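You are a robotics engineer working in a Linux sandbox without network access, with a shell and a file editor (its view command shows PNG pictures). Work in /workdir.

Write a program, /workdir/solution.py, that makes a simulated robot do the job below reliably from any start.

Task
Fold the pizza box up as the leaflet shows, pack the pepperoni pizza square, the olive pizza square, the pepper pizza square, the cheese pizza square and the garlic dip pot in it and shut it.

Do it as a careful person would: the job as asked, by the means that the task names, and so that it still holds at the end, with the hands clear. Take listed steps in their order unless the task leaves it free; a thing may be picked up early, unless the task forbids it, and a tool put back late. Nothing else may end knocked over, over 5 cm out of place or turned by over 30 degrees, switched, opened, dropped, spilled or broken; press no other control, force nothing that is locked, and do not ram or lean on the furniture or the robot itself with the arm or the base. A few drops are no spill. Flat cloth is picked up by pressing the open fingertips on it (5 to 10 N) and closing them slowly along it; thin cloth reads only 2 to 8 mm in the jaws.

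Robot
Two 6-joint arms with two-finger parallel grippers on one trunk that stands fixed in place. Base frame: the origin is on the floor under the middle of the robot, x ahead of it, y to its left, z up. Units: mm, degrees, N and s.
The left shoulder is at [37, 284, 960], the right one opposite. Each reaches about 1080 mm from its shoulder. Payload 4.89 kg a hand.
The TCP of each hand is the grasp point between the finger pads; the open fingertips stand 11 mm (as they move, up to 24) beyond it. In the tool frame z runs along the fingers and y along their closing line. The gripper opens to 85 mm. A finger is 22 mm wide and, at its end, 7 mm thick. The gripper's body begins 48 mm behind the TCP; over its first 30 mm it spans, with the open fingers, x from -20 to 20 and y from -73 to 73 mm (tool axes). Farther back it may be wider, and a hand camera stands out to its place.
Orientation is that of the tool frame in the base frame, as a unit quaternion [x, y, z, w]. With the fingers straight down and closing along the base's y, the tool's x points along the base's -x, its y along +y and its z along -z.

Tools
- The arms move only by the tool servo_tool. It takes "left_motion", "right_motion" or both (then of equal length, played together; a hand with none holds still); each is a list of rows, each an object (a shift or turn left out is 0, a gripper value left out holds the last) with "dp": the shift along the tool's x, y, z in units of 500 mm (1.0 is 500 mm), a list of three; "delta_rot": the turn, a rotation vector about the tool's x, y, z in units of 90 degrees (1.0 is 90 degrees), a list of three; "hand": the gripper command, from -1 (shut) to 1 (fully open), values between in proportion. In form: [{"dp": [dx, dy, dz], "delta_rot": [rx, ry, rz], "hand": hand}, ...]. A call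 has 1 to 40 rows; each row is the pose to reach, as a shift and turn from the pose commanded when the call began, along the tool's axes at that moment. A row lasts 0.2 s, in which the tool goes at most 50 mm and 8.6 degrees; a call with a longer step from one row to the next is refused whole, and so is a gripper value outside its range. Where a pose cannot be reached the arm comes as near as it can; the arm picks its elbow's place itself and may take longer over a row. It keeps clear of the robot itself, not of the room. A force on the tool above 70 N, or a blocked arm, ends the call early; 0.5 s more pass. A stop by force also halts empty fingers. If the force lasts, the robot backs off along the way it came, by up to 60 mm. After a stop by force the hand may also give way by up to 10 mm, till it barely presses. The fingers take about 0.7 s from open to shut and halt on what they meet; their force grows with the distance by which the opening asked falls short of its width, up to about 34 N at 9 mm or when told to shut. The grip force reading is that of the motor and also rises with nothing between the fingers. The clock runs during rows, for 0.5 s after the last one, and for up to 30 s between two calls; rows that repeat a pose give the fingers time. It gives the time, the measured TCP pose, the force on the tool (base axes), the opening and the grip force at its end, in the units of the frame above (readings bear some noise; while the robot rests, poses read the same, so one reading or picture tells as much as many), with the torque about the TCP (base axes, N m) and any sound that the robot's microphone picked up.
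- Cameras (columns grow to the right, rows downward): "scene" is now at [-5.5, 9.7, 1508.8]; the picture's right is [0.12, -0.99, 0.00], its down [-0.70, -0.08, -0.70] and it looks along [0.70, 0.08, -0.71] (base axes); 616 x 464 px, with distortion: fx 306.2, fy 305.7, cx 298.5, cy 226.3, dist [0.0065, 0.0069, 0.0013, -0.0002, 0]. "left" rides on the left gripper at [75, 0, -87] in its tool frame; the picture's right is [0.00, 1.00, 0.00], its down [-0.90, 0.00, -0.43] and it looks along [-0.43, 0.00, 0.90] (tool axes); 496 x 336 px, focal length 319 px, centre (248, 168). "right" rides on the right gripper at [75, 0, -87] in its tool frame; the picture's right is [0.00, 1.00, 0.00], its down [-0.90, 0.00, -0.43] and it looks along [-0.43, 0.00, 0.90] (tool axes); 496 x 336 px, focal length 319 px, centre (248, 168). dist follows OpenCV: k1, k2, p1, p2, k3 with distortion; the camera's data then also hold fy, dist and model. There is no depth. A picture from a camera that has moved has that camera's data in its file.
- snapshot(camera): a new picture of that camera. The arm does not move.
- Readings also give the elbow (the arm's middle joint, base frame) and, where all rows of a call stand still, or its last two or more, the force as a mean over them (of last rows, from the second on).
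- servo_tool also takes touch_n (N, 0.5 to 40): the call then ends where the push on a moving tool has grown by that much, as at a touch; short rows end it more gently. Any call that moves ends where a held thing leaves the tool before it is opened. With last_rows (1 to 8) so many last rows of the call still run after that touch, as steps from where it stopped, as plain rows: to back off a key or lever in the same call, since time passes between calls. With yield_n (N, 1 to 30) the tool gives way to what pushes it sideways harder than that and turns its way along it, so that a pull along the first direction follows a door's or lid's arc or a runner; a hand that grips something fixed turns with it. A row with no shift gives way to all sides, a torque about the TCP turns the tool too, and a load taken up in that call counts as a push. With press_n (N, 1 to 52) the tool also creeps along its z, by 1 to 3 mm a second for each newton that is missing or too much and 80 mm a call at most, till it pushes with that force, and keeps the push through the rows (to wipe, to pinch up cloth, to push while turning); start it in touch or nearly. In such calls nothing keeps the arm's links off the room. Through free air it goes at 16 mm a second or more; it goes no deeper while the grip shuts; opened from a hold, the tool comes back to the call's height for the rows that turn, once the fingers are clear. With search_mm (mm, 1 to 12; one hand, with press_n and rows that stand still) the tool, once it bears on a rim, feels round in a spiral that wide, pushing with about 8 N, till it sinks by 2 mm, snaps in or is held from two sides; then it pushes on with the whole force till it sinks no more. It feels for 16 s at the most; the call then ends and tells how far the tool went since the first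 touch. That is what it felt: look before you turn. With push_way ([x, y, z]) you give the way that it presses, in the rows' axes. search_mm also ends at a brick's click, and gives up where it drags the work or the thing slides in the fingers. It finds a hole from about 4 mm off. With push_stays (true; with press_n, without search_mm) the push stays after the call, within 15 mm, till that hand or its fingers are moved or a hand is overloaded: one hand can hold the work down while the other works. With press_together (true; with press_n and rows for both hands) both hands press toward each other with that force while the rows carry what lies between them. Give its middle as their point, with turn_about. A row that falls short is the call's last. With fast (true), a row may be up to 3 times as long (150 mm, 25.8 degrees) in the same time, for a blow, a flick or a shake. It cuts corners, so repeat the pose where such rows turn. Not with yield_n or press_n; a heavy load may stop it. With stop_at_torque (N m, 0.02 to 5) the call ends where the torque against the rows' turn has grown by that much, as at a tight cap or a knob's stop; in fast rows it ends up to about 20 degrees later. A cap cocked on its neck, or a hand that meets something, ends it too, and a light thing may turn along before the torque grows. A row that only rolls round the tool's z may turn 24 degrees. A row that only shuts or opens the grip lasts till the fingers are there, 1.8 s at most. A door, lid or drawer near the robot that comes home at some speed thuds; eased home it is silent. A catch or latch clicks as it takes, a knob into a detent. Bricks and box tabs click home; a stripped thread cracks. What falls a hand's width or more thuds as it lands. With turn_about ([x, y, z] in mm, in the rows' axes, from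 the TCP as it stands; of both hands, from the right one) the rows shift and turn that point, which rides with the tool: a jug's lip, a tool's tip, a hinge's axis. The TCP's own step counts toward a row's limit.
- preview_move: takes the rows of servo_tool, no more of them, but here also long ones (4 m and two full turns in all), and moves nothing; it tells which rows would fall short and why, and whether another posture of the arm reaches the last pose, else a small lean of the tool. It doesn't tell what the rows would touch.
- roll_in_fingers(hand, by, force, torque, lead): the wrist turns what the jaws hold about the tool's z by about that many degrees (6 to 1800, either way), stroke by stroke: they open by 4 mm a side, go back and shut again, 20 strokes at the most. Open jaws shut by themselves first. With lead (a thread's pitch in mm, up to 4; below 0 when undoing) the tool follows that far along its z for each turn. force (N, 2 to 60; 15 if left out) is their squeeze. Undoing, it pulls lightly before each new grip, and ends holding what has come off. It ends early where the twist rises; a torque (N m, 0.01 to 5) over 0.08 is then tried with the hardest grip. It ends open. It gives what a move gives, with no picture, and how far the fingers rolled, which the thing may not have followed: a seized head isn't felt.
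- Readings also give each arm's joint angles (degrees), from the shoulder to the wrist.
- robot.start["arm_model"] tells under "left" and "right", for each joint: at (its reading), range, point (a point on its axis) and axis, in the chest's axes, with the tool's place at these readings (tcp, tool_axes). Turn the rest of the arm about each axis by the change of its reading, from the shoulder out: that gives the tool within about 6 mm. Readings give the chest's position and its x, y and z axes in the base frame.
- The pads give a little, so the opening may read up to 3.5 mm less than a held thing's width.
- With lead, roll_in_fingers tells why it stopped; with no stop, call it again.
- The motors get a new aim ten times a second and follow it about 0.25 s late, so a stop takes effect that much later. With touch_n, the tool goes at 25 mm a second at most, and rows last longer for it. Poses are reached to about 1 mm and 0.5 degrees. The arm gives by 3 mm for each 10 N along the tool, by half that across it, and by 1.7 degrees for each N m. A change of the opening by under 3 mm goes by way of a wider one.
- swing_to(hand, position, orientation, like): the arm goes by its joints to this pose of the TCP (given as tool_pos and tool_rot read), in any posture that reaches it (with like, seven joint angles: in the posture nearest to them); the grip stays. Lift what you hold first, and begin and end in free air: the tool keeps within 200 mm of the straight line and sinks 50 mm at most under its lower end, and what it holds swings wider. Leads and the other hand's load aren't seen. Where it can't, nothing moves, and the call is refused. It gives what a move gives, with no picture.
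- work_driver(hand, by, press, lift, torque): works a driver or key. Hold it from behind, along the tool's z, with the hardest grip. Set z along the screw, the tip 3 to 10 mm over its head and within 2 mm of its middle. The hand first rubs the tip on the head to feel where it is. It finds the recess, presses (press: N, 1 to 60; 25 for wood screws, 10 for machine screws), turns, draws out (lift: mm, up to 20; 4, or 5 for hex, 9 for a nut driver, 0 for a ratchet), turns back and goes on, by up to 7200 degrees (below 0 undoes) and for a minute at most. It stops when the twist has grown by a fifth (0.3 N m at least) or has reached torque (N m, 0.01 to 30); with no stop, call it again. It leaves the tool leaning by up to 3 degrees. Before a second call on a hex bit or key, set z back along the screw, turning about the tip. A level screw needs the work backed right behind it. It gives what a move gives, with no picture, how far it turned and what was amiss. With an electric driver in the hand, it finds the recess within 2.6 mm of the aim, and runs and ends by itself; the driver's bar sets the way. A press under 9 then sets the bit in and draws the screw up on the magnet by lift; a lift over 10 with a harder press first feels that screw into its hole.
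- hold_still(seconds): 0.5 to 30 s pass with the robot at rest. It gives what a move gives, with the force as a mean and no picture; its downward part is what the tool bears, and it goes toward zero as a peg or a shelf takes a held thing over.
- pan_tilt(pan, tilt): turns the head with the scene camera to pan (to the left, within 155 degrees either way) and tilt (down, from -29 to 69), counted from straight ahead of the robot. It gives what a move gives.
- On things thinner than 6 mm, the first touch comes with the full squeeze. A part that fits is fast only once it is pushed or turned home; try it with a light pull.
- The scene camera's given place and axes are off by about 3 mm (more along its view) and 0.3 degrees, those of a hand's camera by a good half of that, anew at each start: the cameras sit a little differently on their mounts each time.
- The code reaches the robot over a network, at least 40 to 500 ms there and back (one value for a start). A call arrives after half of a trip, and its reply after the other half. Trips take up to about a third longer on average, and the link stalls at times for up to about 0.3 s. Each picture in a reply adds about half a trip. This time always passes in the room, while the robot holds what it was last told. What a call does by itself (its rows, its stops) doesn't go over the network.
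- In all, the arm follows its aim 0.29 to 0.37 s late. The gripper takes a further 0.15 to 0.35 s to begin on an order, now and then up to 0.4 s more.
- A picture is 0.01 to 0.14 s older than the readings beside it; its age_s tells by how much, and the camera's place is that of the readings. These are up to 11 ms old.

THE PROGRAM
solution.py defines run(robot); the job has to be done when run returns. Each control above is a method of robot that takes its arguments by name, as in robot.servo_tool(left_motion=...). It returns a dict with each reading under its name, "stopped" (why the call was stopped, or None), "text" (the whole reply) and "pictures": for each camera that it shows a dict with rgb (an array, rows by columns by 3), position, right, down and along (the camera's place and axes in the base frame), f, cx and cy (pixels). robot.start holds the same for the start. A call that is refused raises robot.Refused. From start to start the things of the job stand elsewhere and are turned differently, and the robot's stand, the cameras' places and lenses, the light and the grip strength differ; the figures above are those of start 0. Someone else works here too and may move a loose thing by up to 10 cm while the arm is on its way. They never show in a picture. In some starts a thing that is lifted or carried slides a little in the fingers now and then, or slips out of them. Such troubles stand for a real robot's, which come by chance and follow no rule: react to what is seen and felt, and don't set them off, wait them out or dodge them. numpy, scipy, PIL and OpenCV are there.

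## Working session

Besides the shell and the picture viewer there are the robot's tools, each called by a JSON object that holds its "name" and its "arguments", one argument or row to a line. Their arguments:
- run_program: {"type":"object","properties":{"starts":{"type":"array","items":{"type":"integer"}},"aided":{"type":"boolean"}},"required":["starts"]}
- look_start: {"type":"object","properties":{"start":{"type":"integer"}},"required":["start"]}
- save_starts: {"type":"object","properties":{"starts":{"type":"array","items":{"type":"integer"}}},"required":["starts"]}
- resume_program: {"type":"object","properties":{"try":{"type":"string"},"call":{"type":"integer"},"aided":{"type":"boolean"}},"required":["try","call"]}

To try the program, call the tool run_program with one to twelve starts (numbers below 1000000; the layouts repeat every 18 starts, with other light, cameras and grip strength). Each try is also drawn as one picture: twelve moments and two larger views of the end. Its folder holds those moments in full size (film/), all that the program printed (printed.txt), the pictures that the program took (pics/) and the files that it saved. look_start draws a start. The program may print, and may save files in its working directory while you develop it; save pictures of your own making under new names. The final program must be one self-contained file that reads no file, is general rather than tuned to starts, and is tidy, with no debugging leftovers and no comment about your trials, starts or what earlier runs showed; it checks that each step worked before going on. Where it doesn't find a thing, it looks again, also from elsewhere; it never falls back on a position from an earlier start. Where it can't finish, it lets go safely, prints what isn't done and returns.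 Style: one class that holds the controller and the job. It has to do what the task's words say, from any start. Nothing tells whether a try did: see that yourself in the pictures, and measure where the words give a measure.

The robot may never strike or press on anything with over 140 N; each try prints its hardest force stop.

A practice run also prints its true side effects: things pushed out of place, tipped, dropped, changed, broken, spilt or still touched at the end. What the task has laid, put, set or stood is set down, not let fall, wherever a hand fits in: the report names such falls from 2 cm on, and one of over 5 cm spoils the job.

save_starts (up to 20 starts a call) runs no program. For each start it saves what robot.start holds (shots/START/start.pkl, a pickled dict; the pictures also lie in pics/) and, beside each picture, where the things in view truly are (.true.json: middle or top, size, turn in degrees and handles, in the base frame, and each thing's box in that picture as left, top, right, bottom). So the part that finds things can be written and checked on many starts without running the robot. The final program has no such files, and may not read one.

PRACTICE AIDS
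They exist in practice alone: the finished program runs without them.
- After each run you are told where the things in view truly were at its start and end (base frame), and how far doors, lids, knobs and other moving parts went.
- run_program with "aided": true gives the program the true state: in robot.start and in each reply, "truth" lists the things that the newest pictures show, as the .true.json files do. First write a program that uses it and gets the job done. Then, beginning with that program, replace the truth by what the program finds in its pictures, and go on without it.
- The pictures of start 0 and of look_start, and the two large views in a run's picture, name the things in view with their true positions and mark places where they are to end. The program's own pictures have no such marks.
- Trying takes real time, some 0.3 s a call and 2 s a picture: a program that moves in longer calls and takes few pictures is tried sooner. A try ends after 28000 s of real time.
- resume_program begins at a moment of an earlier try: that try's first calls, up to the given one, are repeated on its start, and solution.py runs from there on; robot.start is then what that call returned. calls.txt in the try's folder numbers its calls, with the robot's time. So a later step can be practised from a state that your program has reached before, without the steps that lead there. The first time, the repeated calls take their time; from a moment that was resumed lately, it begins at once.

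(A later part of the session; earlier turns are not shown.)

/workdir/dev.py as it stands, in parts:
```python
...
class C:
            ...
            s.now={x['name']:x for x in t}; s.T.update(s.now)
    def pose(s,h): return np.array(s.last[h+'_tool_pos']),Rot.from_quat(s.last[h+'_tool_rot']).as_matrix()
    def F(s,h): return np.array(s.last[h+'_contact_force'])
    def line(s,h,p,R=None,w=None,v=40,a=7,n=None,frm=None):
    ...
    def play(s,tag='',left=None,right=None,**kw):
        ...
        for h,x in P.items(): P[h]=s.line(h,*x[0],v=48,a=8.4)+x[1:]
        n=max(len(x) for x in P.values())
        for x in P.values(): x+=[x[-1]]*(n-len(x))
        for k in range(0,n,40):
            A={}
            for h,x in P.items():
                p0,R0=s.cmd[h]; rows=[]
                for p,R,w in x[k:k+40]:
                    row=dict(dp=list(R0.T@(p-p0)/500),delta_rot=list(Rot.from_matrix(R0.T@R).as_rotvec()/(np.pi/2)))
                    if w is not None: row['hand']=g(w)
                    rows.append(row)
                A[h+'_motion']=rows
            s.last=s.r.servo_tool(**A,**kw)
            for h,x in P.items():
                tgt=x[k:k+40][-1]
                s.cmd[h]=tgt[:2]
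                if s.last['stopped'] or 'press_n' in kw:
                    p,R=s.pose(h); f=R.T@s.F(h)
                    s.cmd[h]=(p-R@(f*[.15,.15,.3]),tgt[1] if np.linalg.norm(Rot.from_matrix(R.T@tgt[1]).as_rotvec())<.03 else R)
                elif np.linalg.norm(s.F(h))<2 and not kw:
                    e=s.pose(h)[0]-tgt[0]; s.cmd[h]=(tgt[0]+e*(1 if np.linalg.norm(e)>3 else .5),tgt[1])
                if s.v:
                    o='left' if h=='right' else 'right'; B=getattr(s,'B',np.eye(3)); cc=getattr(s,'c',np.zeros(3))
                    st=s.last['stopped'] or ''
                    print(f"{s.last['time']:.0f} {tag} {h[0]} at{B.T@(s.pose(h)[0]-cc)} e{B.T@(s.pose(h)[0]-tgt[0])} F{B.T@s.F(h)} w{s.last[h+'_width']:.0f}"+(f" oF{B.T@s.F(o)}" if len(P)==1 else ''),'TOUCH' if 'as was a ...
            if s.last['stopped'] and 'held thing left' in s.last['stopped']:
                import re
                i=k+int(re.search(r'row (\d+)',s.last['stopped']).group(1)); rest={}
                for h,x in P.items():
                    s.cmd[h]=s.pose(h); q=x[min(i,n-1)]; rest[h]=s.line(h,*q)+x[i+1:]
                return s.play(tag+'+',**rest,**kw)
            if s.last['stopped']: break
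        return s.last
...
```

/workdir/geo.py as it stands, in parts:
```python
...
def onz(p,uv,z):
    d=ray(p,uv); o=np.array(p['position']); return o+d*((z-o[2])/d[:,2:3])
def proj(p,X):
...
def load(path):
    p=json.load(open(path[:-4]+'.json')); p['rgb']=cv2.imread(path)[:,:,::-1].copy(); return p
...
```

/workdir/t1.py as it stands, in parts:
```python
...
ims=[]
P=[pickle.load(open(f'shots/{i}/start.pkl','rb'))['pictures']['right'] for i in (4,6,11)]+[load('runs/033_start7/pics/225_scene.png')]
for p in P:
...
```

```bash
cd /workdir; cut -c1-190 runs/028*/printed.txt | head -60; echo; cut -c1-170 runs/030*/printed.txt | head -70; grep -n "touch\|stopped" runs/031*/calls.txt | head -5 | cut -c1-300
```

```text
162  r at[   0.2 -213.4  113.7] e[ 0.2  1.6 -0.3] F[ 0.6 -0.1  0.2] w0 oF[-1.3 -2.5 24.4] 
[19.1, 49.1, 0.0, 62.2, 111.3, 89.7, -166.1]
164 to edge r at[   4.9 -186.7   28.6] e[ 4.9 -0.8 -1.2] F[-0.8  1.9  0.1] w50 oF[-1.3 -0.6 24.6] 
166 table r at[   1.  -185.4   23.5] e[1.  0.5 8.7] F[ 0.4 -0.1  1.3] w50 oF[-0.  -1.3 25.5] TOUCH
168 edge r at[   0.1 -176.9   23.1] e[-0.9  3.5  0.7] F[-0.1 -9.9  2.3] w52 oF[-0.9  0.4 24.3] 
173 lift r at[  -0.6 -146.1   68.3] e[-0.7  0.4  6.5] F[-0.3 -7.3  8.1] w51 oF[-0.1  4.3 24.5] 
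   off -0.1 f 10.2
175 off r at[  -0.6 -191.2   60.3] e[-0.7  3.3  2.5] F[0.3 1.2 0. ] w50 oF[-0.1  4.7 25.3] 
   TRUTH (739.0, 180.0, 741.0, 5.0, 0) IW=20 LBE=90 LFE=90 LS=84 RBE=91 RS=83 WT=6
179 raise r at[   2.5 -146.2   91.6] e[ 2.5 -2.  -1.8] F[ 1.1 -3.1  0.8] w0 oF[ 0.1  4.4 25.5] 
   TRUTH (739.0, 180.0, 741.0, 5.0, 0) FW=35 IW=48 LBE=90 LFE=90 RBE=91 RFE=90 RS=83 WT=21
184 raise r at[  0.5 -82.6  78.1] e[ 0.5  0.9 -0.1] F[-1.4 -0.5  4.4] w38 oF[-0.6  3.8 25.2] 
   TRUTH (739.0, 180.0, 741.0, 5.0, 0) FW=91 IW=63 LBE=90 LFE=93 RBE=91 RFE=92 RS=83 WT=26
187 down r at[  0.6 -84.9  60.2] e[0.6 1.2 6.3] F[-1.3 -1.8 13.8] w33 oF[-0.6  3.5 23.9] 
   TRUTH (739.0, 180.0, 741.0, 5.0, 0) FW=91 IW=104 LBE=90 LFE=92 RBE=91 RFE=92 RS=84 WT=25
190 down r at[  0.7 -91.   56.8] e[ 0.7  2.3 13.9] F[-3.4  1.3 28. ] w22 oF[ 0.3  4.7 23.4] 
   TRUTH (739.0, 180.0, 741.0, 5.0, 0) FW=89 IW=113 LBE=90 LFE=90 RBE=91 RFE=90 RS=86 WT=36
194 lean r at[-11.5 -97.   43. ] e[-3.5  0.2 -1.2] F[-8.2 -0.9  5.5] w10 oF[ 3.2  1.2 24.1] 
   TRUTH (741.0, 179.0, 741.0, 6.0, 0) FW=90 IW=120 LBE=90 LFE=90 RBE=91 RFE=90 RS=88 WT=58
197 press r at[ -8.7 -97.1  30.4] e[ -0.7   0.1 -13.8] F[ 0.2  0.3 15.3] w9 oF[ 3.3  0.5 24.8] 
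   TRUTH (741.0, 179.0, 741.0, 6.0, 0) FW=90 IW=119 LBE=90 LFE=90 RBE=91 RFE=90 RS=88 WT=60
201 press r at[ -8.8 -97.2  27.2] e[-1.2 -0.   0.1] F[-2.9 -2.7 35.3] w10 oF[ 3.5  1.1 24.7]  heard: click, click
   TRUTH (741.0, 179.0, 741.0, 6.0, 0) FW=90 IW=100 LBE=90 LFE=90 RBE=91 RFE=90 RS=89 WT=81
204 press r at[ -8.7 -97.2  26.8] e[-3.2 -0.4  7.5] F[-2.9 -3.9 48.2] w10 oF[ 3.9  1.1 24.6] 
   TRUTH (741.0, 179.0, 741.0, 6.0, 0) FW=90 IW=97 LBE=90 LFE=90 RBE=91 RFE=90 RS=89 WT=84
208 pinch r at[ -8.7 -97.2  26.7] e[-4.3 -0.6 10.6] F[-4.8 -4.5 47.1] w10 oF[ 3.6  1.1 24.2] 
   TRUTH (741.0, 179.0, 741.0, 6.0, 0) FW=90 IW=96 LBE=90 LFE=90 RBE=91 RFE=90 RS=89 WT=84
212 open r at[ -8.7 -97.4  27.5] e[-4.3 -0.8 11.4] F[-0.6  0.7  2.5] w24 oF[ 2.   1.1 24.3] 
   TRUTH (741.0, 179.0, 741.0, 6.0, 0) FW=89 IW=96 LBE=90 LFE=90 RBE=91 RFE=90 RS=89 WT=83
216 open r at[ -9.8 -96.8  81.8] e[ -5.4  -0.2 -14.3] F[0.7 0.4 0.4] w50 oF[ 2.2  1.1 24.4] 
   TRUTH (741.0, 179.0, 741.0, 6.0, 0) FW=89 IW=96 LBE=90 LFE=90 LS=89 RBE=91 RFE=90 RS=89 WT=83

   TRUTH (741.0, 179.0, 741.0, 6.0, 0) FW=89 IW=96 LBE=90 LS=89 RBE=91 RS=89 WT=83
234 to edge l at[  1.9 365.3  30.5] e[ 1.9 -1.1  0.7] F[ 0.2  0.1 -0.3] w50 oF[ 0.6  0.4 24.7] 
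236 table l at[  0.4 365.2  23.5] e[ 0.4 -1.2  8.7] F[1.4 0.5 1.8] w50 oF[-0.   0.8 26. ] TOUCH
238 edge l at[  0.9 356.7  23.1] e[ 0.7 -3.4  0.8] F[ 1.1 10.4  0.4] w52 oF[-1.2 -0.8 25.5] 
243 lift l at[  0.7 340.4  52.8] e[-0.   1.6  2. ] F[0.9 9.5 4.8] w52 oF[-2.1 -4.4 24.8] 
   off 0.4 f 9.4
244 off l at[ -1.2 370.3  46.3] e[-1.9 -3.2 -0.5] F[-0.1 -0.5 -0.1] w50 oF[-2.  -5.6 25.9] 
   TRUTH (741.0, 176.0, 741.0, 6.0, 0) FW=89 IW=96 LBE=90 LS=89 LF=20 RBE=91 RS=89 WT=83
250 hook l at[  3.5 231.7 224.1] e[ 3.5  0.2 -0.5] F[0.1 1.2 0.3] w50 oF[-0.9 -2.9 24.4] 
   TRUTH (741.0, 176.0, 741.0, 6.0, 0) BW=14 FW=89 IW=96 LBE=90 LS=89 L=43 LF=28 RBE=91 RS=89 WT=83
253 grasp l at[ -1.4 254.2 226. ] e[-1.4  0.4 -0.6] F[ 2.2 -0.9  0.8] w3 oF[-0.8 -3.7 24.3] 
256 swing l at[ -1.1  37.9 278.3] e[-1.1 -1.1  0.8] F[ 6.1  1.  -0.6] w3 oF[-2.6 -2.6 23.8] 
260 pull l at[ -1.1  36.  284.7] e[-1.1 -3.   7.2] F[ 3.8  2.2 -6.4] w3 oF[-3.6 -2.1 25.1] 
   TRUTH (741.0, 177.0, 741.0, 6.0, 0) BW=84 FW=89 IW=96 LBE=90 LS=89 L=22 RBE=91 RS=89 WT=83
264 rest l at[ -1.1 272.3 264.6] e[-1.1 -0.1  3. ] F[-0.2  0.9 -0.4] w80 oF[ 1.4 -0.1 24.2] 
   TRUTH (741.0, 177.0, 741.0, 6.0, 0) BW=33 IW=96 LBE=90 LS=89 L=17 LF=7 RBE=91 RS=89 WT=83
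269 to wing l at[114.8 239.8 157.5] e[-2.1  2.7 -5.5] F[-0.3 -0.1  0.4] w80 oF[-0.2 -0.5 24.5] 
272 grasp l at[121.8 242.6 174.1] e[ 1.4 -0.9  2.4] F[ 0.5  0.1 -0.2] w3 oF[-1.  -1.4 24.2] 
278 turn l at[ 74.7 224.8 186.9] e[ 1.  -1.   2.5] F[-0.9 -1.5 -1.6] w3 oF[-0.8 -1.5 24. ] 
   TRUTH (742.0, 177.0, 741.0, 6.0, 0) BW=36 IW=96 LBE=90 LS=89 L=18 LF=-13 RLW=129 RS=89 WT=83
283 let go l at[109.6 249.  269.1] e[-1.   0.3  2.3] F[-0.6  0.3 -0.3] w30 oF[-0.8 -0.8 25.1] 
   TRUTH (741.0, 178.0, 741.0, 6.0, 0) BW=33 IW=96 LBE=90 LS=89 LF=-3 RBE=91 RLW=70 RS=89 WT=83
288 straddle l at[100.4 214.7 168. ] e[ 2.1 -0.9  1.4] F[1.2 0.2 0.6] w81 oF[-0.3  0.6 25.5] 
294 pinch l at[ 76.4 240.9 170.8] e[ 0.9 -0.8 -1.2] F[ 1.2 -2.4 -3.3] w7 oF[-3.   2.5 27.3] 
   TRUTH (741.0, 179.0, 741.0, 7.0, 0) BW=38 IW=96 LBE=90 LS=89 L=15 LF=3 RLW=172 RS=89 WT=83
298 let go l at[ 98.7 276.2 232.2] e[ 0.5 -0.7 -0.6] F[ 0.1 -0.2 -0.5] w80 oF[-2.5  1.8 24.7] 
   TRUTH (741.0, 179.0, 741.0, 7.0, 0) BW=32 IW=96 LBE=90 LS=89 LF=3 RBE=91 RLW=99 RS=89 WT=83
301 to wing l at[-116.4  238.2  164.2] e[0.5 1.  1.2] F[-0.4  0.5 -0.4] w80 oF[-0.4  1.6 25.4] 
304 grasp l at[-120.1  242.8  172.1] e[ 0.3 -0.7  0.4] F[0.2 0.6 1. ] w3 oF[-0.4  2.1 24.2] 
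310 turn l at[-76.1 226.1 184. ] e[-2.3  0.3 -0.4] F[-5.1  3.3  1.6] w3 oF[ 1.5  1.  23.2] 
   TRUTH (742.0, 179.0, 741.0, 6.0, 0) BW=35 IW=96 LBE=90 LLW=129 LS=89 L=20 LF=-26 RS=89 WT=82
315 let go l at[-111.1  247.3  267.7] e[-0.4 -1.5  0.9] F[ 0.6 -0.4 -0.1] w30 oF[ 2.6  0.7 23.1] 
   TRUTH (742.0, 178.0, 741.0, 6.0, 0) BW=33 IW=96 LBE=90 LLW=71 LS=89 LF=-4 RBE=91 RS=89 WT=82
320 straddle l at[-97.1 215.4 165.8] e[ 1.2 -0.2 -0.8] F[-0.5  0.5  0. ] w81 oF[ 1.6  0.7 25.2] 
326 pinch l at[-76.  241.5 172. ] e[-0.5 -0.3  0. ] F[-0.8 -0.7 -0.3] w8 oF[ 1.8  0.7 25.4] 
   TRUTH (742.0, 178.0, 741.0, 6.0, 0) BW=35 IW=97 LBE=90 LLW=171 LS=89 L=18 LF=3 RS=89 WT=82
329 let go l at[-97.1 275.3 232.3] e[ 1.1 -1.6 -0.5] F[-0.1  0.1 -0.5] w80 oF[ 3.3 -0.2 25.4] 
   TRUTH (741.0, 178.0, 741.0, 6.0, 0) BW=32 IW=97 LBE=90 LLW=98 LS=89 LF=3 RBE=91 RS=89 WT=82
332 to flap l at[  1.1 270.6 209.4] e[ 1.1 -0.2 -0.4] F[-0.7 -0.3  0.1] w80 oF[ 2.2  1.9 23.6] 
335 grasp l at[  0.6 278.7 219.1] e[0.6 1.2 0.1] F[-0.8  1.3  1.1] w3 oF[ 1.5  0.6 23.9] 
340 turn l at[ -2.1 212.5 192.8] e[-2.1 -0.7 -0.5] F[-1.8 -1.  -1.1] w3 oF[-0.3  2.5 24.7] 
   TRUTH (741.0, 179.0, 741.0, 7.0, 0) BW=34 IW=97 LBE=90 LLW=98 LS=89 L=21 LF=114 RLW=99 WT=82
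345 let go l at[ -0.3 209.1 284.8] e[-0.3 -0.1  0.9] F[-1.  -0.1 -0.5] w50 oF[ 0.5  2.9 24.1] 
   TRUTH (741.0, 179.0, 741.0, 6.0, 0) BW=33 IW=97 LBE=90 LS=89 L=18 LF=62 RBE=91 RS=89 WT=82
```

```bash
cd /workdir; grep -h -B1 -A2 "short by" runs/*/printed.txt | cut -c1-420 | head -12; tail -5 runs/031*/calls.txt | cut -c1-300; echo; cut -c1-170 runs/031*/printed.txt | head -64; cut -c1-170 runs/024*/printed.txt | head
```

```text
82 press l at[-0.2 52.2 28.6] e[ 1.1 -0.5 -0.4] F[-3.5  0.  24.2] w0 oF[-0.1  0.  -0.2] 
84 ear r at[  99.3 -146.7  111. ] e[ 33.7 -78.8  75. ] F[-0.4  0.2 -0.4] w0 oF[-4.4 -1.7 24.3]  right hand out of reach, approached as far as the arm can: row 4 (row 4: joint 3 at its end (1 is at the shoulder); short by 33.0 mm and 0.0 degrees)
86 ear back r at[ 101.5 -206.4  184.3] e[ 35.4 -78.5  78.3] F[ 0.3 -0.1 -0.2] w0 oF[-3.5 -0.6 26.4] 
92 ear r at[ -28.4 -144.9  111.5] e[ 37.1 -76.9  75.5] F[ 0.9  0.5 -0.1] w0 oF[-4.2 -0.3 24.7] 
--
135  r at[ 145.2 -144.6  100.1] e[-6.8 -0.4 -1.9] F[ 0.2 -0.  -0.8] w12 oF[-1.9 -3.3 25.2]  right hand out of reach, approached as far as the arm can: row 3 (row 3: joint 3 at its end (1 is at the shoulder); short by 6.0 mm and 0.0 degrees)
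[ 145.4 -134.4   78.1] ['time: 135.4']
   TRUTH (739.0, 178.0, 741.0, 5.0, 0) LBE=90 LS=83 RBE=91 RFE=-6 RS=83
--
193 release l at[ 1.1 51.9 85.7] e[  0.2  -1.8 -12.7] F[-0.4 -1.   1.8] w0 oF[ 0.2 -0.4  2.3] 
196 over l at[ 81.  -47.1 116.4] e[-10.3  49.9  20.2] F[0.  0.1 0.3] w0 oF[-0.7 -0.6  2. ]  left hand out of reach, approached as far as the arm can: row 5 (row 5: joint 3 at its end (1 is at the shoulder); short by 15.0 mm and 4.0 degrees)
   TRUTH (740.0, 181.0, 742.0, 5.0, 0) FW=90 IW=120 LBE=90 LFE=90 LS=88 RFE=90 RS=88 WT=60
199 466.1 s snapshot
200 477.3 s hold_still
201 477.8 s snapshot
202 478.5 s snapshot
203 479.3 s snapshot

   TRUTH (741.0, 178.0, 741.0, 6.0, 0) FW=89 IW=97 LLW=98 LS=89 L=17 LF=62 RLW=99 RS=89 WT=82
pepperoni pizza square 28
355 reach r at[ -31.5 -306.6   31.3] e[1.7 1.7 1.1] F[ 0.2  0.2 -0.5] w82 oF[ 0.2 -0.4  0.4] 
357 grip r at[ -33.4 -307.5   30.9] e[-0.2  0.8  0.7] F[0.1 0.6 1.5] w64 oF[ 0.1 -0.3 -0.9] 
361 carry r at[40.7 45.8 36.8] e[-1.3 -2.2  0.6] F[-0.2 -0.5  0.2] w64 oF[0.4 0.6 0. ] 
363 set r at[41.2 47.4 30.7] e[-0.8 -0.6  7.5] F[ 0.2  0.5 -0.2] w64 oF[-0.2 -0.7 -1.1] TOUCH
366 leave r at[ 40.4  48.2 101.6] e[-0.8  1.  -1.2] F[-0.1  0.7  0.4] w73 oF[0.4 0.1 1.5] 
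olive pizza square 4
369 reach r at[ -44.9 -388.4   27.1] e[-1.   0.3 -2.5] F[ 0.   1.  -0.2] w82 oF[ 0.6  0.4 -0.1] 
371 grip r at[ -44.  -387.8   28.9] e[-0.   0.9 -0.7] F[-0.3  0.6  0.4] w64 oF[-0.2 -1.3  0.6] 
376 carry r at[-40.6  54.7  34.6] e[ 1.4 -0.1 -1. ] F[ 0.  -0.5 -1.2] w64 oF[ 0.4  0.8 -0.6] 
378 set r at[-41.8  53.5  27.9] e[ 0.2 -1.3  5.3] F[-0.2  0.1  0. ] w64 oF[-0.   0.5  0.1] TOUCH
380 leave r at[-43.1  53.5 101.3] e[-1.3  0.1  1.4] F[ 0.1  0.1 -0.8] w73 oF[ 0.2 -0.5 -0.1] 
pepper pizza square 4
384 reach r at[  65.3 -315.7   31.1] e[-1.1 -0.8  1.5] F[ 0.1 -0.7  0.8] w82 oF[-0.6 -0.8 -0.4] 
387 grip r at[  66.2 -314.9   30.2] e[-0.1 -0.1  0.6] F[-0.1  0.1  3.5] w65 oF[ 1.1 -0.6 -0.5] 
390 carry r at[ 41.6 -54.9  36.9] e[-0.4  0.2  1.3] F[ 0.1 -0.9  0.7] w65 oF[-0.1 -0.2 -0.5] 
392 set r at[ 43.2 -55.2  29.1] e[ 1.2 -0.   6.5] F[0.3 0.3 1. ] w65 oF[-1.1  0.2  0.3] TOUCH
394 leave r at[ 42.4 -54.8  99.9] e[-0.7  0.4 -0.9] F[0.4 0.3 0.1] w73 oF[ 0.1 -1.7 -0.2] 
cheese pizza square 0
398 reach r at[  53.8 -401.1   29.5] e[-0.6 -0.2  0.4] F[ 0.3 -0.4 -0.5] w82 oF[0.6 0.5 0.2] 
400 grip r at[  53.8 -401.1   29.6] e[-0.6 -0.2  0.5] F[-0.  -0.2  1.5] w64 oF[-0.1 -0.2 -0.3] 
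404 carry r at[-42.6 -52.7  33.6] e[-0.6  1.3 -1.5] F[ 0.2 -0.4 -1. ] w64 oF[-1.   0.4 -0.4] 
406 set r at[-40.5 -53.5  28.5] e[1.5 0.5 6.4] F[-0.4 -0.6  0.6] w64 oF[0.  0.  0.1] TOUCH
409 leave r at[-40.5 -53.5  99.3] e[-0.1 -0.1 -1. ] F[-0.1 -0.1 -0.3] w73 oF[0.7 0.6 0.7] 
garlic dip pot 4
412 reach r at[ 155.9 -372.8   35.3] e[-1.1 -0.9  2.1] F[ 0.2 -0.   0.2] w82 oF[-0.5  0.1  0.2] 
414 grip r at[ 156.7 -372.5   33.4] e[-0.3 -0.6  0.2] F[ 0.4  0.5 -0.9] w50 oF[-0.1  0.8  0.5] 
418 carry r at[ 0.9 -1.  38.3] e[ 0.9 -0.6 -0.9] F[-0.  -1.2 -0.7] w50 oF[-0.1 -0.6  0.6] 
420 set r at[-0.2 -0.4 32.1] e[-0.2  0.1  5.9] F[0.6 0.2 0.2] w50 oF[ 1.1 -0.2 -0.9] TOUCH
423 leave r at[  0.1   2.  107.1] e[0.4 2.4 3.1] F[ 0.8  0.2 -0.6] w58 oF[-0.1  0.2  0.1] 
   TRUTH (741.0, 178.0, 741.0, 6.0, 0) BW=32 FW=89 IW=97 LBE=90 LS=89 L=17 LF=62 RBE=91 RS=89 WT=82
427 stop r at[   0.8 -125.4   52.1] e[ 0.8 -1.3 -4.3] F[-0.7  0.5  0.2] w0 oF[ 1.1 -0.  -0.5] 
432 behind l at[  0.1 229.   50.6] e[ 0.1  2.  -1.1] F[ 0.3 -0.4  0.3] w0 oF[-0.  -0.4 -0.8] 
437 swing l at[ 0.4 96.8 99.7] e[ 0.4 -1.2  0.1] F[0.7 2.1 1. ] w46 oF[ 0.6 -1.2  0.6] 
   TRUTH (741.0, 176.0, 741.0, 6.0, 0) BW=90 IW=97 LBE=90 LLW=98 LS=89 L=41 RBE=91 RS=89 WT=82
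441 swing l at[ 0.3 74.6 74.1] e[ 0.3 -1.1  1.2] F[-0.5 -0.7  1.5] w73 oF[-0.9  0.5  1. ] 
   TRUTH (741.0, 176.0, 741.0, 6.0, 0) BW=90 FW=90 IW=97 LBE=90 LLW=98 LS=89 L=73 LF=62 RBE=91 RLW=99 RS=89 WT=82
444 horn r at[  -0.8 -126.3   82.2] e[-0.8 -1.2  1.8] F[-0.3 -1.3  0.7] w0 oF[-1.6  1.3  2.3] 
447 push r at[  -1.3 -108.3   80.4] e[-1.3 -1.1  0. ] F[-0.8 -2.5  0.1] w0 oF[-1.9  0.6  6.1] 
   TRUTH (741.0, 176.0, 741.0, 6.0, 0) BW=85 FW=89 IW=97 LBE=89 LLW=98 LS=89 L=75 LF=89 RBE=89 RLW=99 RS=89 WT=82
450 down l at[ 0.2 73.6 66.9] e[0.2 1.5 8. ] F[0.4 2.8 0.8] w71 stopped in row 7 (left hand): the held thing left the tool; the commanded pose is now the measured one
450 down r at[  -0.4 -110.7   81.2] e[-0.4  3.4  0.8] F[-1.9 -2.6  0.3] w0 stopped in row 7 (left hand): the held thing left the tool; the commanded pose is now the measu
452 down+ l at[ 0.5 73.8 67.3] e[0.5 1.8 8.4] F[-5.   5.1 16.9] w73 
452 down+ r at[  -0.2 -113.7   80.4] e[-0.2  0.4  0. ] F[-0.3  0.   0.3] w0 
   TRUTH (741.0, 179.0, 741.0, 6.0, 0) BW=90 FW=89 IW=97 LBE=90 LLW=98 LS=89 L=78 LF=94 RBE=90 RS=89 WT=82
455 away r at[   1.2 -128.4  120.8] e[ 1.2  1.7 -0.6] F[-0.2  0.1 -0.8] w0 oF[-3.1  4.3 15.8] 
   TRUTH (742.0, 179.0, 741.0, 6.0, 0) BW=90 FW=89 IW=97 LBE=90 LLW=98 LS=89 L=78 LF=93 RBE=90 RS=89 WT=82
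457 over r at[ -0.9 -79.9 115. ] e[-0.9  0.2  8.3] F[-3.3 -0.2 13.4] w0 oF[-0.5  6.5 14.2] 
460 press l at[ 3.7 75.9 67.5] e[ 3.7  4.1 13.3] F[-1.1  2.   6. ] w72 stopped in row 10 (right hand): the force on the tool passed its limit at 76 N (the readings are fr
460 press r at[  1.1 -80.  113.9] e[ 1.1  0.2 46.2] F[-1.6 -1.3  7. ] w0 stopped in row 10 (right hand): the force on the tool passed its limit at 76 N (the readings are 
   TRUTH (744.0, 178.0, 741.0, 6.0, 0) BW=86 FW=89 IW=86 LBE=89 LLW=98 LS=90 L=82 LF=88 RBE=89 RS=90 WT=94
463 open l at[ -2.4  73.  108.1] e[-2.4 -1.5 -1.4] F[ 1.  -0.7  0.1] w80 oF[-0.9 -1.1  7.9] 
   TRUTH (744.0, 178.0, 741.0, 6.0, 0) BW=86 FW=89 IW=86 LBE=89 LLW=98 LS=90 L=82 LF=88 RBE=89 RS=90 WT=94
466 release r at[  1.7 -82.5 218.9] e[ 0.3 -3.2 -3. ] F[-0.3  0.2 -0.2] w0 oF[-1.1  0.7  0.6] 
   TRUTH (744.0, 178.0, 741.0, 6.0, 0) BW=86 FW=89 IW=86 LBE=89 LLW=98 LS=90 L=82 LF=88 RBE=89 RS=90 WT=94
   TRUTH (744.0, 178.0, 741.0, 6.0, 0) BW=86 FW=89 IW=86 LBE=89 LLW=98 LS=90 L=82 LF=88 RBE=89 RLW=98 RS=90 WT=94
   TRUTH (739.0, 178.0, 741.0, 5.0, 0) LBE=90 LFE=90 LS=84 RBE=91 RS=83
158 to edge r at[  -0.6 -187.7   31.3] e[-0.6 -1.8  1.5] F[ 1.3 -0.2 -0.8] w50 oF[-0.2 -3.1 25. ] 
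160 table r at[   1.3 -185.7   23.2] e[1.3 0.2 8.4] F[0.2 0.3 1.2] w50 oF[-0.3 -2.5 25.1] TOUCH
162 edge r at[   1.3 -176.2   22.8] e[0.1 4.6 0.7] F[ -0.9 -11.7   1.5] w51 oF[ 0.1  0.8 26.2] 
167 lift r at[   1.8 -151.3   64.9] e[ 0.3 -1.1  4.8] F[ -0.2 -10.5   8.3] w52 oF[-0.   5.2 24.2] 
   off 0.5 f 12.3
169 off r at[   1.6 -191.7   54.9] e[ 0.1  2.  -1.2] F[-0.4 -0.3  0.4] w50 oF[-0.5  5.1 25.8] 
174 raise r at[  -0.3 -105.    87.5] e[-0.3 -0.7  3. ] F[-1.5 -1.7  3.1] w0 oF[-0.3  9.8 24.3] 
   TRUTH (740.0, 191.0, 741.0, 6.0, 0) FW=51 IW=71 LBE=90 LFE=90 RBE=91 RFE=90 RS=83 WT=24
177 over r at[   0.  -102.9   77.1] e[ 0.  -0.8  6.8] F[-1.4 -3.2  9.3] w42 oF[-0.8  9.3 24.5] 
```

```bash
cd /workdir; cat > final.py <<'E'
"""Fold a pizza box up from its flat blank, pack it and shut it.

Box frame: the origin lies on the table under the middle of the box's floor, u runs across the
blank away from the robot, v along it (front wall at v < 0, lid at v > 0) and z up.
A pose is (TCP position, tool axes, opening of the jaws or None). Units: mm, degrees, N.
"""
import re
from functools import partial

import cv2
import numpy as np
from scipy.ndimage import gaussian_filter1d
from scipy.spatial.transform import Rotation

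U, V, UP = np.eye(3)
HANDS = ("left", "right")
ARM_BASE = {"left": np.array([60, 420, 960.0]), "right": np.array([60, -420, 960.0])}
REACH = 800                                   # longest span asked of upper arm and forearm
CAMERA_PLACE = np.array([75, 0, -87.0])       # hand camera, in the tool frame
CAMERA_AXIS = np.array([-0.43, 0, 0.903])
USUAL_TABLE_HEIGHT = 740.0                    # where the measurement of the height begins
CARD_TONE = np.array([1, -1.35, 0.35], np.float32)    # mix of log colours that ignores shadows

POT = "garlic dip pot"
SLOTS = {"pepperoni pizza square": (46, 55), "olive pizza square": (-46, 55),
         "pepper pizza square": (46, -54), "cheese pizza square": (-46, -54), POT: (0, 0.5)}


def sin(degrees):
    return np.sin(np.radians(degrees))


def cos(degrees):
    return np.cos(np.radians(degrees))


def unit(vector):
    return np.asarray(vector, float) / np.linalg.norm(vector, axis=-1, keepdims=True)


def rot(axis, degrees):
    return Rotation.from_rotvec(unit(axis) * degrees, degrees=True).as_matrix()


def turn_between(first, second):
    """Rotation vector, in degrees and in the first frame, that leads to the second frame."""
    return Rotation.from_matrix(first.T @ second).as_rotvec(degrees=True)


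def heading(axes):
    return np.degrees(np.arctan2(axes[1, 0], axes[0, 0]))


def frame(z, y):
    """Tool axes with the fingers along z, closing along y."""
    return np.stack([np.cross(y, z), y, z], axis=1).astype(float)


def lean(along=0, roll=0, across=0):
    """Tool axes in the box frame: fingers down and rolled, then tipped toward +v and toward -u."""
    return rot(U, along) @ rot(V, across) @ frame(-UP, V) @ rot(UP, roll)


def tip_length(opening):
    """How far the fingertips stand beyond the TCP."""
    return 24 - 58 * (0.996 - np.sqrt(1 - ((opening / 2 - 5.2) / 58) ** 2))


def panel_way(angle):
    """Direction (inward, up) of a panel that is folded up by this angle."""
    return np.array([-cos(angle), sin(angle)])


def rectangle(half_u, half_v):
    return np.array([(half_u, half_v), (-half_u, half_v), (-half_u, -half_v), (half_u, -half_v)], float)


class PizzaBoxJob:
    """Controller, eyes and job steps. A check that fails raises RuntimeError."""

    def __init__(self, robot):
        self.robot = robot
        self.now = robot.start
        self.aim = {hand: self.pose(hand) for hand in HANDS}
        self.heard = ""
        self.holder = None                    # the hand that presses the box onto the table
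        self.origin = np.array([0, 0, USUAL_TABLE_HEIGHT])
        self.axes = np.eye(3)
        self.box_seen = False
        self.panels = self.blank()
        self.bent = dict.fromkeys(self.panels, 0.0)
        self.table_edge = None                # a point on the table's front edge
        self.table_axes = None
        self.tray = None                      # middle and axes
        self.scene_fix = (np.eye(3), np.zeros(3))
        self.food = {}                        # name: (middle, heading of the long side)

    @staticmethod
    def blank():
        """The panels as they lie flat. Name: (parent, point on the crease, its axis, outline)."""
        def both_sides(*half):
            return list(half) + [(-u, v) for u, v in reversed(half)]

        panels = {
            "floor": (None, (0, 0), U, rectangle(96.5, 101.5)),
            "front": ("floor", (0, -101.5), -U, both_sides((96, -101.5), (96, -149.5))),
            "top": ("front", (0, -149.5), -U, both_sides((94, -149.5), (94, -156.3))),
            "inner": ("top", (0, -156.3), -U, both_sides(
                (93, -156.3), (90, -201), (69, -201), (69, -204), (36, -204), (36, -201))),
            "back": ("floor", (0, 101.5), U, both_sides((96, 101.5), (96, 149.5))),
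            "lid": ("back", (0, 149.5), U, both_sides((92, 149.5), (92, 342.4))),
            "flap": ("lid", (0, 342.4), U, both_sides((86, 342.4), (75, 381.5))),
        }
        side = np.array([(96.5, -98), (144.5, -98), (144.5, 98), (96.5, 98)])
        ear = np.array([(99, 98), (141.5, 98), (141.5, 136), (131, 156), (99, 156)])
        wing = np.array([(92, 157), (115, 175), (131, 200), (131, 320), (92, 335)])
        for su in (-1, 1):
            panels["side", su] = ("floor", (su * 96.5, 0), -su * V, side * (su, 1))
            panels["wing", su] = ("lid", (su * 92, 0), -su * V, wing * (su, 1))
            for sv in (-1, 1):
                panels["ear", su, sv] = (("side", su), (0, sv * 98), sv * U, ear * (su, sv))
        return panels

    @staticmethod
    def check(condition, trouble):
        if not condition:
            raise RuntimeError(trouble)

    # ------------------------------------------------------------------ readings and frames

    def pose(self, hand):
        return np.array(self.now[hand + "_tool_pos"]), Rotation.from_quat(self.now[hand + "_tool_rot"]).as_matrix()

    def force(self, hand):
        """Force on the tool, in the box frame."""
        return self.axes.T @ self.now[hand + "_contact_force"]

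    def opening(self, hand):
        return self.now[hand + "_width"]

    def tip(self, hand):
        """The point between the fingertips, in the box frame."""
        place, tool = self.pose(hand)
        return self.in_box(place + tip_length(self.opening(hand)) * tool[:, 2])

    def in_box(self, points):
        return (points - self.origin) @ self.axes

    def in_base(self, points):
        return self.origin + np.asarray(points, float) @ self.axes.T

    def at(self, tip, tool, opening=0):
        """The pose for a fingertip point and tool axes that are given in the box frame."""
        tool = self.axes @ tool
        return self.in_base(tip) - tip_length(opening) * tool[:, 2], tool, opening

    def shifted(self, hand, shift=(0, 0, 0), opening=None):
        """The commanded pose, moved by a shift that is given in the box frame."""
        return self.aim[hand][0] + self.axes @ shift, self.aim[hand][1], opening

    @staticmethod
    def wrist(hand, place, tool):
        """For a pose: the span of the arm, and the tool's axes were the last joint at zero."""
        joint = place - 242.1 * tool[:, 2] - ARM_BASE[hand]
        offset = np.sign(ARM_BASE[hand][1]) * np.arcsin(133.3 / np.hypot(*joint[:2]))
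        swing = np.arctan2(joint[1], joint[0]) + offset
        normal = np.array([-np.sin(swing), np.cos(swing), 0])
        link = unit(np.cross(tool[:, 2], normal))
        span = np.linalg.norm(np.cross(joint - 100 * link, normal))
        return span, frame(tool[:, 2], np.cross(link, tool[:, 2]))

    def span(self, hand, pose):
        return self.wrist(hand, *pose[:2])[0]

    def reaching(self, hand, points, tool, offset):
        """The tool's axes, leaned as far as it takes to bring a point of the tool to all the points."""
        axis = np.cross(points[0] - ARM_BASE[hand], UP)
        for angle in range(0, 50, 3):
            leaned = rot(axis, angle) @ tool
            if all(self.span(hand, (point - leaned @ offset, leaned)) < REACH for point in points):
                break
        return leaned

    # ------------------------------------------------------------------ motion

    def rows(self, hand, poses, step=45, turn=8, start=None):
        """Rows that lead in straight lines through the poses."""
        place, tool = (start or self.aim[hand])[:2]
        rows = []
        for goal, goal_tool, opening in poses:
            twist = turn_between(tool, goal_tool)
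            count = int(np.ceil(max(1, np.linalg.norm(goal - place) / step, np.linalg.norm(twist) / turn)))
            for part in np.arange(1, count + 1) / count:
                partway = Rotation.from_rotvec(twist * part, degrees=True).as_matrix()
                rows.append((place + (goal - place) * part, tool @ partway, opening))
            place, tool = goal, goal_tool
        return rows

    def route(self, hand, poses):
        """Rows through free air that roll the tool the way round which the last joint allows."""
        place, tool = self.aim[hand]
        rows = []
        for goal, goal_tool, opening in poses:
            zero, goal_zero = self.wrist(hand, place, tool)[1], self.wrist(hand, goal, goal_tool)[1]
            roll, goal_roll = heading(zero.T @ tool), heading(goal_zero.T @ goal_tool)
            twist = turn_between(zero, goal_zero)
            turning = np.linalg.norm(twist + (goal_roll - roll) * UP)
            count = int(np.ceil(max(1, np.linalg.norm(goal - place) / 45, turning / 8)))
            for part in np.arange(1, count + 1) / count:
                partway = zero @ Rotation.from_rotvec(twist * part, degrees=True).as_matrix()
                rows.append((place + (goal - place) * part, partway @ rot(UP, roll + (goal_roll - roll) * part), opening))
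            place, tool = goal, goal_tool
        return rows

    def play(self, motions, **options):
        """Play a list of poses for each hand named. Tells whether the move ended at a touch."""
        while any(motions.values()):
            motions = {hand: self.rows(hand, poses, 48, 8.4) for hand, poses in motions.items()}
            length = max(len(rows) for rows in motions.values())
            motions = {hand: rows + rows[-1:] * (length - len(rows)) for hand, rows in motions.items()}
            self.send({hand: rows[:40] for hand, rows in motions.items()}, options)
            stopped, done = self.now["stopped"], 40
            if stopped and "as was asked" in stopped:
                return True
            if stopped:
                self.check("held thing left" in stopped, stopped)
                done = min(int(re.search(r"row (\d+)", stopped).group(1)), length - 1)
            self.check("out of reach" not in self.now["text"], "a pose is out of reach")
            motions = {hand: rows[done:] for hand, rows in motions.items()}
        return False

    def send(self, motions, options):
        """Make one call of servo_tool and keep track of the commanded poses."""
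        arguments = dict(options)
        for hand, rows in motions.items():
            place, tool = self.aim[hand]
            arguments[hand + "_motion"] = [
                {"dp": list(tool.T @ (goal - place) / 500), "delta_rot": list(turn_between(tool, goal_tool) / 90),
                 **({} if opening is None else {"hand": float(np.clip(opening / 42.5 - 1, -1, 1))})}
                for goal, goal_tool, opening in rows]
        self.now = self.robot.servo_tool(**arguments)
        self.heard += " ".join(re.findall(r"heard:.*", self.now["text"]))
        stopped = self.now["stopped"] or ""
        for hand, rows in motions.items():
            goal, goal_tool, _ = rows[-1]
            place, tool = self.pose(hand)
            force = np.array(self.now[hand + "_contact_force"])
            if "the measured one" in stopped or "out of reach" in self.now["text"]:
                self.aim[hand] = place, tool
            elif stopped or "press_n" in options:
                give = tool @ (tool.T @ force * (0.15, 0.15, 0.3))
                self.aim[hand] = place - give, goal_tool if np.linalg.norm(turn_between(tool, goal_tool)) < 1.7 else tool
            elif np.linalg.norm(force) < 2 and not options:
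                error = place - goal
                self.aim[hand] = goal + error * (1 if np.linalg.norm(error) > 3 else 0.5), goal_tool
            else:
                self.aim[hand] = goal, goal_tool

    def move(self, hand, poses, step=45, turn=8, **options):
        return self.play({hand: self.rows(hand, poses, step, turn)}, **options)

    def travel(self, hand, *poses):
        self.play({hand: self.route(hand, poses)})

    def feel(self, hand, pose, newtons):
        """Move slowly toward a pose. Tells whether something was touched on the way."""
        return self.move(hand, [pose], step=4, touch_n=newtons)

    def press(self, hand, newtons, way=-UP, shift=(0, 0, 0), rows=7):
        """Push along a way of the box frame, and keep the push up after the call."""
        pose = self.shifted(hand, shift)
        self.play({hand: [pose] * rows}, press_n=newtons, push_stays=True, push_way=list(pose[1].T @ self.axes @ way))

    def rise(self, hand, height, opening=None):
        """Go straight up until the fingertips are that high over the table."""
        rest = max(20, height - self.tip(hand)[2])
        self.move(hand, [self.shifted(hand, 20 * UP, opening), self.shifted(hand, rest * UP, opening)], step=30)
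        self.aim[hand] = self.pose(hand)

    # ------------------------------------------------------------------ pictures

    def picture(self, camera):
        picture = dict(self.robot.snapshot(camera=camera)["pictures"][camera])
        picture["log"] = np.log(cv2.GaussianBlur(picture["rgb"].astype(np.float32), (0, 0), 0.7) + 4)
        picture["axes"] = np.stack([picture["right"], picture["down"], picture["along"]], axis=1)
        if camera == "scene":
            turn, shift = self.scene_fix
            picture["axes"], picture["position"] = turn @ picture["axes"], turn @ picture["position"] + shift
        return picture

    @staticmethod
    def pixels(picture, points):
        seen = (points - picture["position"]) @ picture["axes"]
        x, y = np.moveaxis(seen[..., :2] / np.maximum(seen[..., 2:], 10), -1, 0)
        k1, k2, p1, p2, _ = picture.get("dist", np.zeros(5))
        r2 = x * x + y * y
        gain = 1 + k1 * r2 + k2 * r2 * r2
        x, y = x * gain + 2 * p1 * x * y + p2 * (r2 + 2 * x * x), y * gain + p1 * (r2 + 2 * y * y) + 2 * p2 * x * y
        return np.stack([x * picture["f"] + picture["cx"], y * picture.get("fy", picture["f"]) + picture["cy"]], axis=-1)

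    def colours(self, picture, points):
        """Log colours at a two-dimensional array of points; zero outside the picture."""
        return cv2.remap(picture["log"], self.pixels(picture, points).astype(np.float32), None, cv2.INTER_LINEAR)

    @staticmethod
    def grid(middle, half_u, half_v, pitch, axes=np.eye(3)):
        """Points of a level grid; rows run along u, columns along v."""
        u, v = (np.arange(-round(half / pitch), round(half / pitch) + 1) * pitch for half in (half_u, half_v))
        return middle + u[:, None, None] * axes[:, 0] + v[None, :, None] * axes[:, 1]

    @staticmethod
    def filled(polygons, half, pitch):
        """Cover of the cells of a square grid by polygons that are given from its middle."""
        cells = round(half / pitch)
        mask = np.zeros((3 * (2 * cells + 1),) * 2, np.uint8)
        for polygon in polygons:
            corners = (polygon[:, 1::-1] / pitch + cells) * 3 + 1
            cv2.fillPoly(mask, [np.round(corners * 16).astype(np.int32)], 255, shift=4)
        return cv2.resize(mask, None, fx=1 / 3, fy=1 / 3, interpolation=cv2.INTER_AREA).astype(np.float32) / 255

    @staticmethod
    def match(evidence, stencil, headings):
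        """For each cell the best score and heading. A stencil gives the areas that should be high and low."""
        scores = []
        for angle in headings:
            high, low = stencil(angle)
            kernel = high / high.sum() - low / low.sum()
            scores.append(cv2.filter2D(evidence.astype(np.float32), -1, kernel, borderType=cv2.BORDER_CONSTANT))
        return np.max(scores, axis=0), np.asarray(headings)[np.argmax(scores, axis=0)]

    def table_map(self, scene):
        """The table's plane from above: points, and card tone and brightness compared with the bare table."""
        points = self.grid(np.array([750, 150, self.origin[2]]), 500, 750, 5)
        colours = self.colours(scene, points)
        tone, light = colours @ CARD_TONE, colours[..., 1]
        bright = light > np.percentile(light, 85)
        return points, tone - np.percentile(tone[bright], 40), light - np.median(light[bright])

    # ------------------------------------------------------------------ finding the box

    def shape(self):
        """The panels as they are folded now. Name: (corners in the box frame, normal, lies flat)."""
        placed, shape = {None: (np.eye(3), 1.5 * UP, True)}, {}
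        for name, (parent, crease, axis, outline) in self.panels.items():
            turn, shift, flat = placed[parent]
            fold, crease = rot(axis, self.bent[name]), np.array([*crease, 0])
            turn, shift, flat = turn @ fold, shift + turn @ (crease - fold @ crease), flat and not self.bent[name]
            placed[name] = turn, shift, flat
            shape[name] = np.array(outline) @ turn[:, :2].T + shift, turn[:, 2], flat
        return shape

    def search_box(self, scene):
        """Match the box's silhouette over the whole table. Takes the best place, unless the known one does as well."""
        points, tone, light = self.table_map(scene)
        evidence = np.clip(tone / 0.045 - 1, -1, 1) * ((light > -1.7) & (abs(tone - 0.05) < 0.17))
        outlines = [corners for corners, _, _ in self.shape().values()]

        def stencil(angle):
            eye = scene["position"] - self.origin
            turned = [corners @ rot(UP, angle).T for corners in outlines]
            inside = self.filled([eye + (c - eye) * eye[2] / (eye[2] - c[:, 2:]) for c in turned], 650 if self.bent["back"] else 430, 5)
            return inside, cv2.dilate(inside, np.ones((11, 11))) - inside

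        yaw = heading(self.axes)
        for _ in range(2):
            score, angle = self.match(evidence, stencil, yaw + np.arange(-36, 37, 3) * (1 if self.box_seen else 2))
            best = np.unravel_index(score.argmax(), score.shape)
            near = (np.linalg.norm(points - self.origin, axis=-1) < 9) & (abs(angle - yaw) < 4)
            if self.box_seen and score[near].max(initial=0) > 0.88 * score[best]:
                break
            if score[best] > 0.6:
                self.origin, self.axes, yaw, self.box_seen = points[best], rot(UP, angle[best]), angle[best], True
        return score[best] > 0.6

    def find_edges(self, picture, leeway):
        """Points on the box's silhouette, their outward normals, how far out the edge is seen, and weights."""
        shape = self.shape()
        firm = ("front", "top", ("side", -1), ("side", 1)) if self.bent["inner"] > 80 else ()
        cover = np.zeros(picture["log"].shape[:2], np.uint8)
        points, normals, thickness = [], [], []
        for name, (corners, normal, flat) in shape.items():
            corners = self.in_base(corners)
            cv2.fillPoly(cover, [np.clip(self.pixels(picture, corners), -9999, 9999).round().astype(np.int32)], 1)
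            for start, end in zip(corners, np.roll(corners, 1, axis=0)) if flat or name in firm else ():
                along = np.arange(4, np.linalg.norm(end - start) - 3.9, 4)
                out = unit(np.cross(end - start, start - picture["position"]))
                out *= np.sign(out @ (start - corners.mean(axis=0)))
                points += [start + unit(end - start) * distance for distance in along]
                normals += [out] * len(along)
                thickness += [1.5 * abs(out @ self.axes @ normal)] * len(along)
        points, normals, thickness = np.array(points), np.array(normals), np.array(thickness)
        pitch = np.maximum((points - picture["position"]) @ picture["along"], 100) / picture["f"]
        beyond = self.pixels(picture, points + normals * (4 + 1.5 * pitch[:, None])).astype(np.float32)
        free = cv2.remap(cover, beyond[None], None, cv2.INTER_NEAREST, borderValue=1)[0] == 0
        if free.sum() < 10:
            return points[:0], normals[:0], pitch[:0], pitch[:0]
        points, normals, thickness, pitch = points[free], normals[free], thickness[free], pitch[free]

        pixel = np.median(pitch)
        reach = int(2 * leeway / pixel) + 1
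        across = np.arange(-reach - 8, reach + 9) * pixel / 2
        colours = self.colours(picture, points[:, None] + normals[:, None] * across[:, None])
        cardness = colours @ CARD_TONE - 0.04 * colours[..., 1]
        drop = -gaussian_filter1d(cardness, 3, axis=1, order=1)[:, 8:-8] * 7.5
        peak, each = drop.argmax(axis=1), np.arange(len(points))
        dimmest = np.minimum(colours[each, peak + 2, 1], colours[each, peak + 14, 1])
        good = ((drop[each, peak] > 0.035) & (drop[each, peak] < 0.22) & (peak > 0) & (peak < 2 * reach)
                & (dimmest > np.percentile(picture["log"][..., 1], 95) - 1.5))
        offsets = across[peak + 8] - thickness
        return points[good], normals[good], offsets[good], 1 / (0.5 + 0.5 * pitch[good])

    def fit_box(self, pictures, height=False):
        """Fit the box's place to its edges in the pictures. Tells how firmly the edges fix it."""
        for leeway in (14, 8, 5):
            points, normals, offsets, weights = map(np.concatenate, zip(*(self.find_edges(p, leeway) for p in pictures)))
            swing = np.sum(np.cross(UP, points - self.origin) * normals, axis=1) / 100
            effect = np.column_stack([normals[:, :2], swing, normals[:, 2] * height])
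            change = np.zeros(4)
            for spread in (8, 4, 2, 1.2, 1.2):
                trust = weights ** 2 / (1 + (weights * (offsets - effect @ change) / spread) ** 2) ** 2
                firmness = effect.T * trust @ effect
                change = np.linalg.solve(firmness + 0.05 * np.eye(4), effect.T * trust @ offsets)
            self.origin = self.origin + change[[0, 1, 3]]
            self.axes = rot(UP, np.degrees(change[2] / 100)) @ self.axes
        return np.linalg.eigvalsh(firmness[:3, :3])[0]

    def view_pose(self, hand, point, tool, distance):
        """The pose from which the hand's camera looks at a point of the base frame."""
        sight = CAMERA_PLACE + distance * CAMERA_AXIS
        tool = self.reaching(hand, [point], tool, sight)
        return point - tool @ sight, tool, 85

    def view_box(self, hand, roll, farther=0):
        """Rows that bring a hand's camera over its own end of the box."""
        if hand == "left":
            spot, distance = ((0, 60, 30), 430) if self.bent["back"] else ((0, 250, 0), 330)
        else:
            spot, distance = ((0, -30, 30), 320) if self.bent["front"] else ((0, -140, 0), 310)
        return self.route(hand, [self.view_pose(hand, self.in_base(spot), self.axes @ lean(0, roll), distance + farther)])

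    def locate(self, **rolls):
        """Measure the box's place with the head camera and those of the hands named, each at the given roll."""
        for farther in (0, 0, 60, 120):
            before = self.origin
            self.play({hand: self.view_box(hand, roll, farther) for hand, roll in rolls.items()})
            pictures = [self.picture(camera) for camera in ("scene", *rolls)]
            self.search_box(pictures[0])
            if self.fit_box(pictures) > 3 and np.linalg.norm(self.origin - before) < 40:
                return pictures
        self.check(False, "the box is not seen well enough")

    # ------------------------------------------------------------------ the table and the tray

    def find_table_edge(self, scene):
        """The long step from light to dark between the blank and the robot."""
        best = 0
        for angle in heading(self.axes) + np.arange(-60, 50, 0.75):
            axes = rot(UP, angle)
            points = self.grid(self.origin - 170 * axes[:, 0], 220, 380, 4, axes)[:, ::3]
            light = self.colours(scene, points)[..., 1]
            step = np.clip(light[6:] - light[:-6], -0.3, 1.5).mean(axis=1) ** 2 + np.clip(light[4:-2] - light[2:-4], 0, 1).mean(axis=1)
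            if step.max() > best:
                best, row, found = step.max(), step.argmax(), (axes, points, light)
        self.table_axes, points, light = found
        clear = light[row + 6] - light[row] > 0.7
        self.check(clear.sum() > 15, "the table's edge is not found")
        profile = np.median(np.exp(light[row:row + 10, clear] - light[row + 9, clear]), axis=1)
        inward = 4 * np.interp(0.8, np.maximum.accumulate(profile), np.arange(10))
        self.table_edge = points[row].mean(axis=0) + inward * self.table_axes[:, 0]

    def find_tray(self, scene):
        """The dark rectangle on the table. Keeps the last sight of it while it is hidden."""
        points, _, light = self.table_map(scene)

        def stencil(angle):
            inner, rim, outer = (self.filled([rectangle(145 + grown, 95 + grown) @ rot(UP, angle)[:2, :2].T], 200, 5)
                                 for grown in (-16, 0, 14))
            return rim - inner, outer - rim

        score, angle = self.match(np.clip(-light / 0.9, 0, 1), stencil, np.arange(-90, 90, 3))
        best = np.unravel_index(score.argmax(), score.shape)
        if score[best] > 0.35:
            self.tray = points[best], rot(UP, angle[best])
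        self.check(self.tray is not None, "the tray is not found")

    def survey(self):
        """Find the blank, the table's edge and the tray, and bring the head camera in line with the hands'."""
        scene = self.picture("scene")
        for pan in (10, 35, -15):
            if self.search_box(scene):
                break
            self.play({hand: self.route(hand, [self.rest_pose(hand)]) for hand in HANDS})
            self.robot.pan_tilt(pan=pan, tilt=45)
            scene = self.picture("scene")
        self.check(self.box_seen, "the blank is not found")
        self.fit_box([scene], height=True)
        close_views = self.locate(left=0, right=0)[1:]
        self.fit_box([scene])
        origin, axes = self.origin, self.axes
        self.check(self.fit_box(close_views, height=True) > 3, "the blank is not seen well enough")
        turn = self.axes @ axes.T
        if np.linalg.norm(self.origin - origin) < 18:
            self.scene_fix = turn @ self.scene_fix[0], turn @ (self.scene_fix[1] - origin) + self.origin
        self.find_table_edge(scene)
        self.find_tray(scene)
E
cat > tv.py <<'E'
import pickle,json,glob,sys,time,numpy as np,cv2
from final import *
np.set_printoptions(precision=1,suppress=True,linewidth=200)
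class R:
    def __init__(s,i): s.start=pickle.load(open(f'shots/{i}/start.pkl','rb'))
    def snapshot(s,camera): return s.start
ims=[];out={}
for i in range(18):
    j=PizzaBoxJob(R(i)); T={}
    for f in glob.glob(f'shots/{i}/pics/*.true.json'): T.update({t['name']:t for t in json.load(open(f))['things']})
    b=T['pizza box']; err=lambda:np.r_[j.origin-[*b['centre'][:2],740],heading(j.axes)-b['yaw']]
    t0=time.time(); sc=j.picture('scene'); ok=j.search_box(sc); e0=err(); t1=time.time()
    q=j.fit_box([sc],height=True); e1=err()
    j.find_table_edge(sc); j.find_tray(sc); t2=time.time()
    q2=j.fit_box([j.picture('left'),j.picture('right')],height=True); e2=err()
    tr=T['baking tray']
    print(i,ok,e0,'scene %.0f'%q,e1,'hands %.0f'%q2,e2,'edge',j.table_edge[:2],'%.1f'%heading(j.table_axes),'tray',j.tray[0][:2]-tr['centre'][:2],'%.0f'%((heading(j.tray[1])-tr['yaw'])%180-90),'%.1f %.1f'%(t1-t0,t2-t1))
    out[i]=dict(box=b,tray=tr,edge=j.table_edge,axes=j.table_axes,T=T)
pickle.dump(out,open('layouts.pkl','wb'))
E
python tv.py
```

```text
0 True [-4. -1.  0.  0.] scene 12 [-3.1  1.8 -1.9 -0.7] hands 25 [-0.7  2.1 -3.1 -0.4] edge [578.  188.6] -0.7 tray [ 0. -1.] 0 0.2 0.3
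1 True [11.  5.  0. -1.] scene 13 [6.2 4.9 2.4 0.2] hands 39 [ 0.4 -2.3  0.  -0. ] edge [583.7 218.9] -0.3 tray [12.  2.] 1 0.2 0.3Traceback (most recent call last):
  File "/workdir/tv.py", line 16, in <module>
    tr=T['baking tray']
       ~^^^^^^^^^^^^^^^
KeyError: 'baking tray'
```

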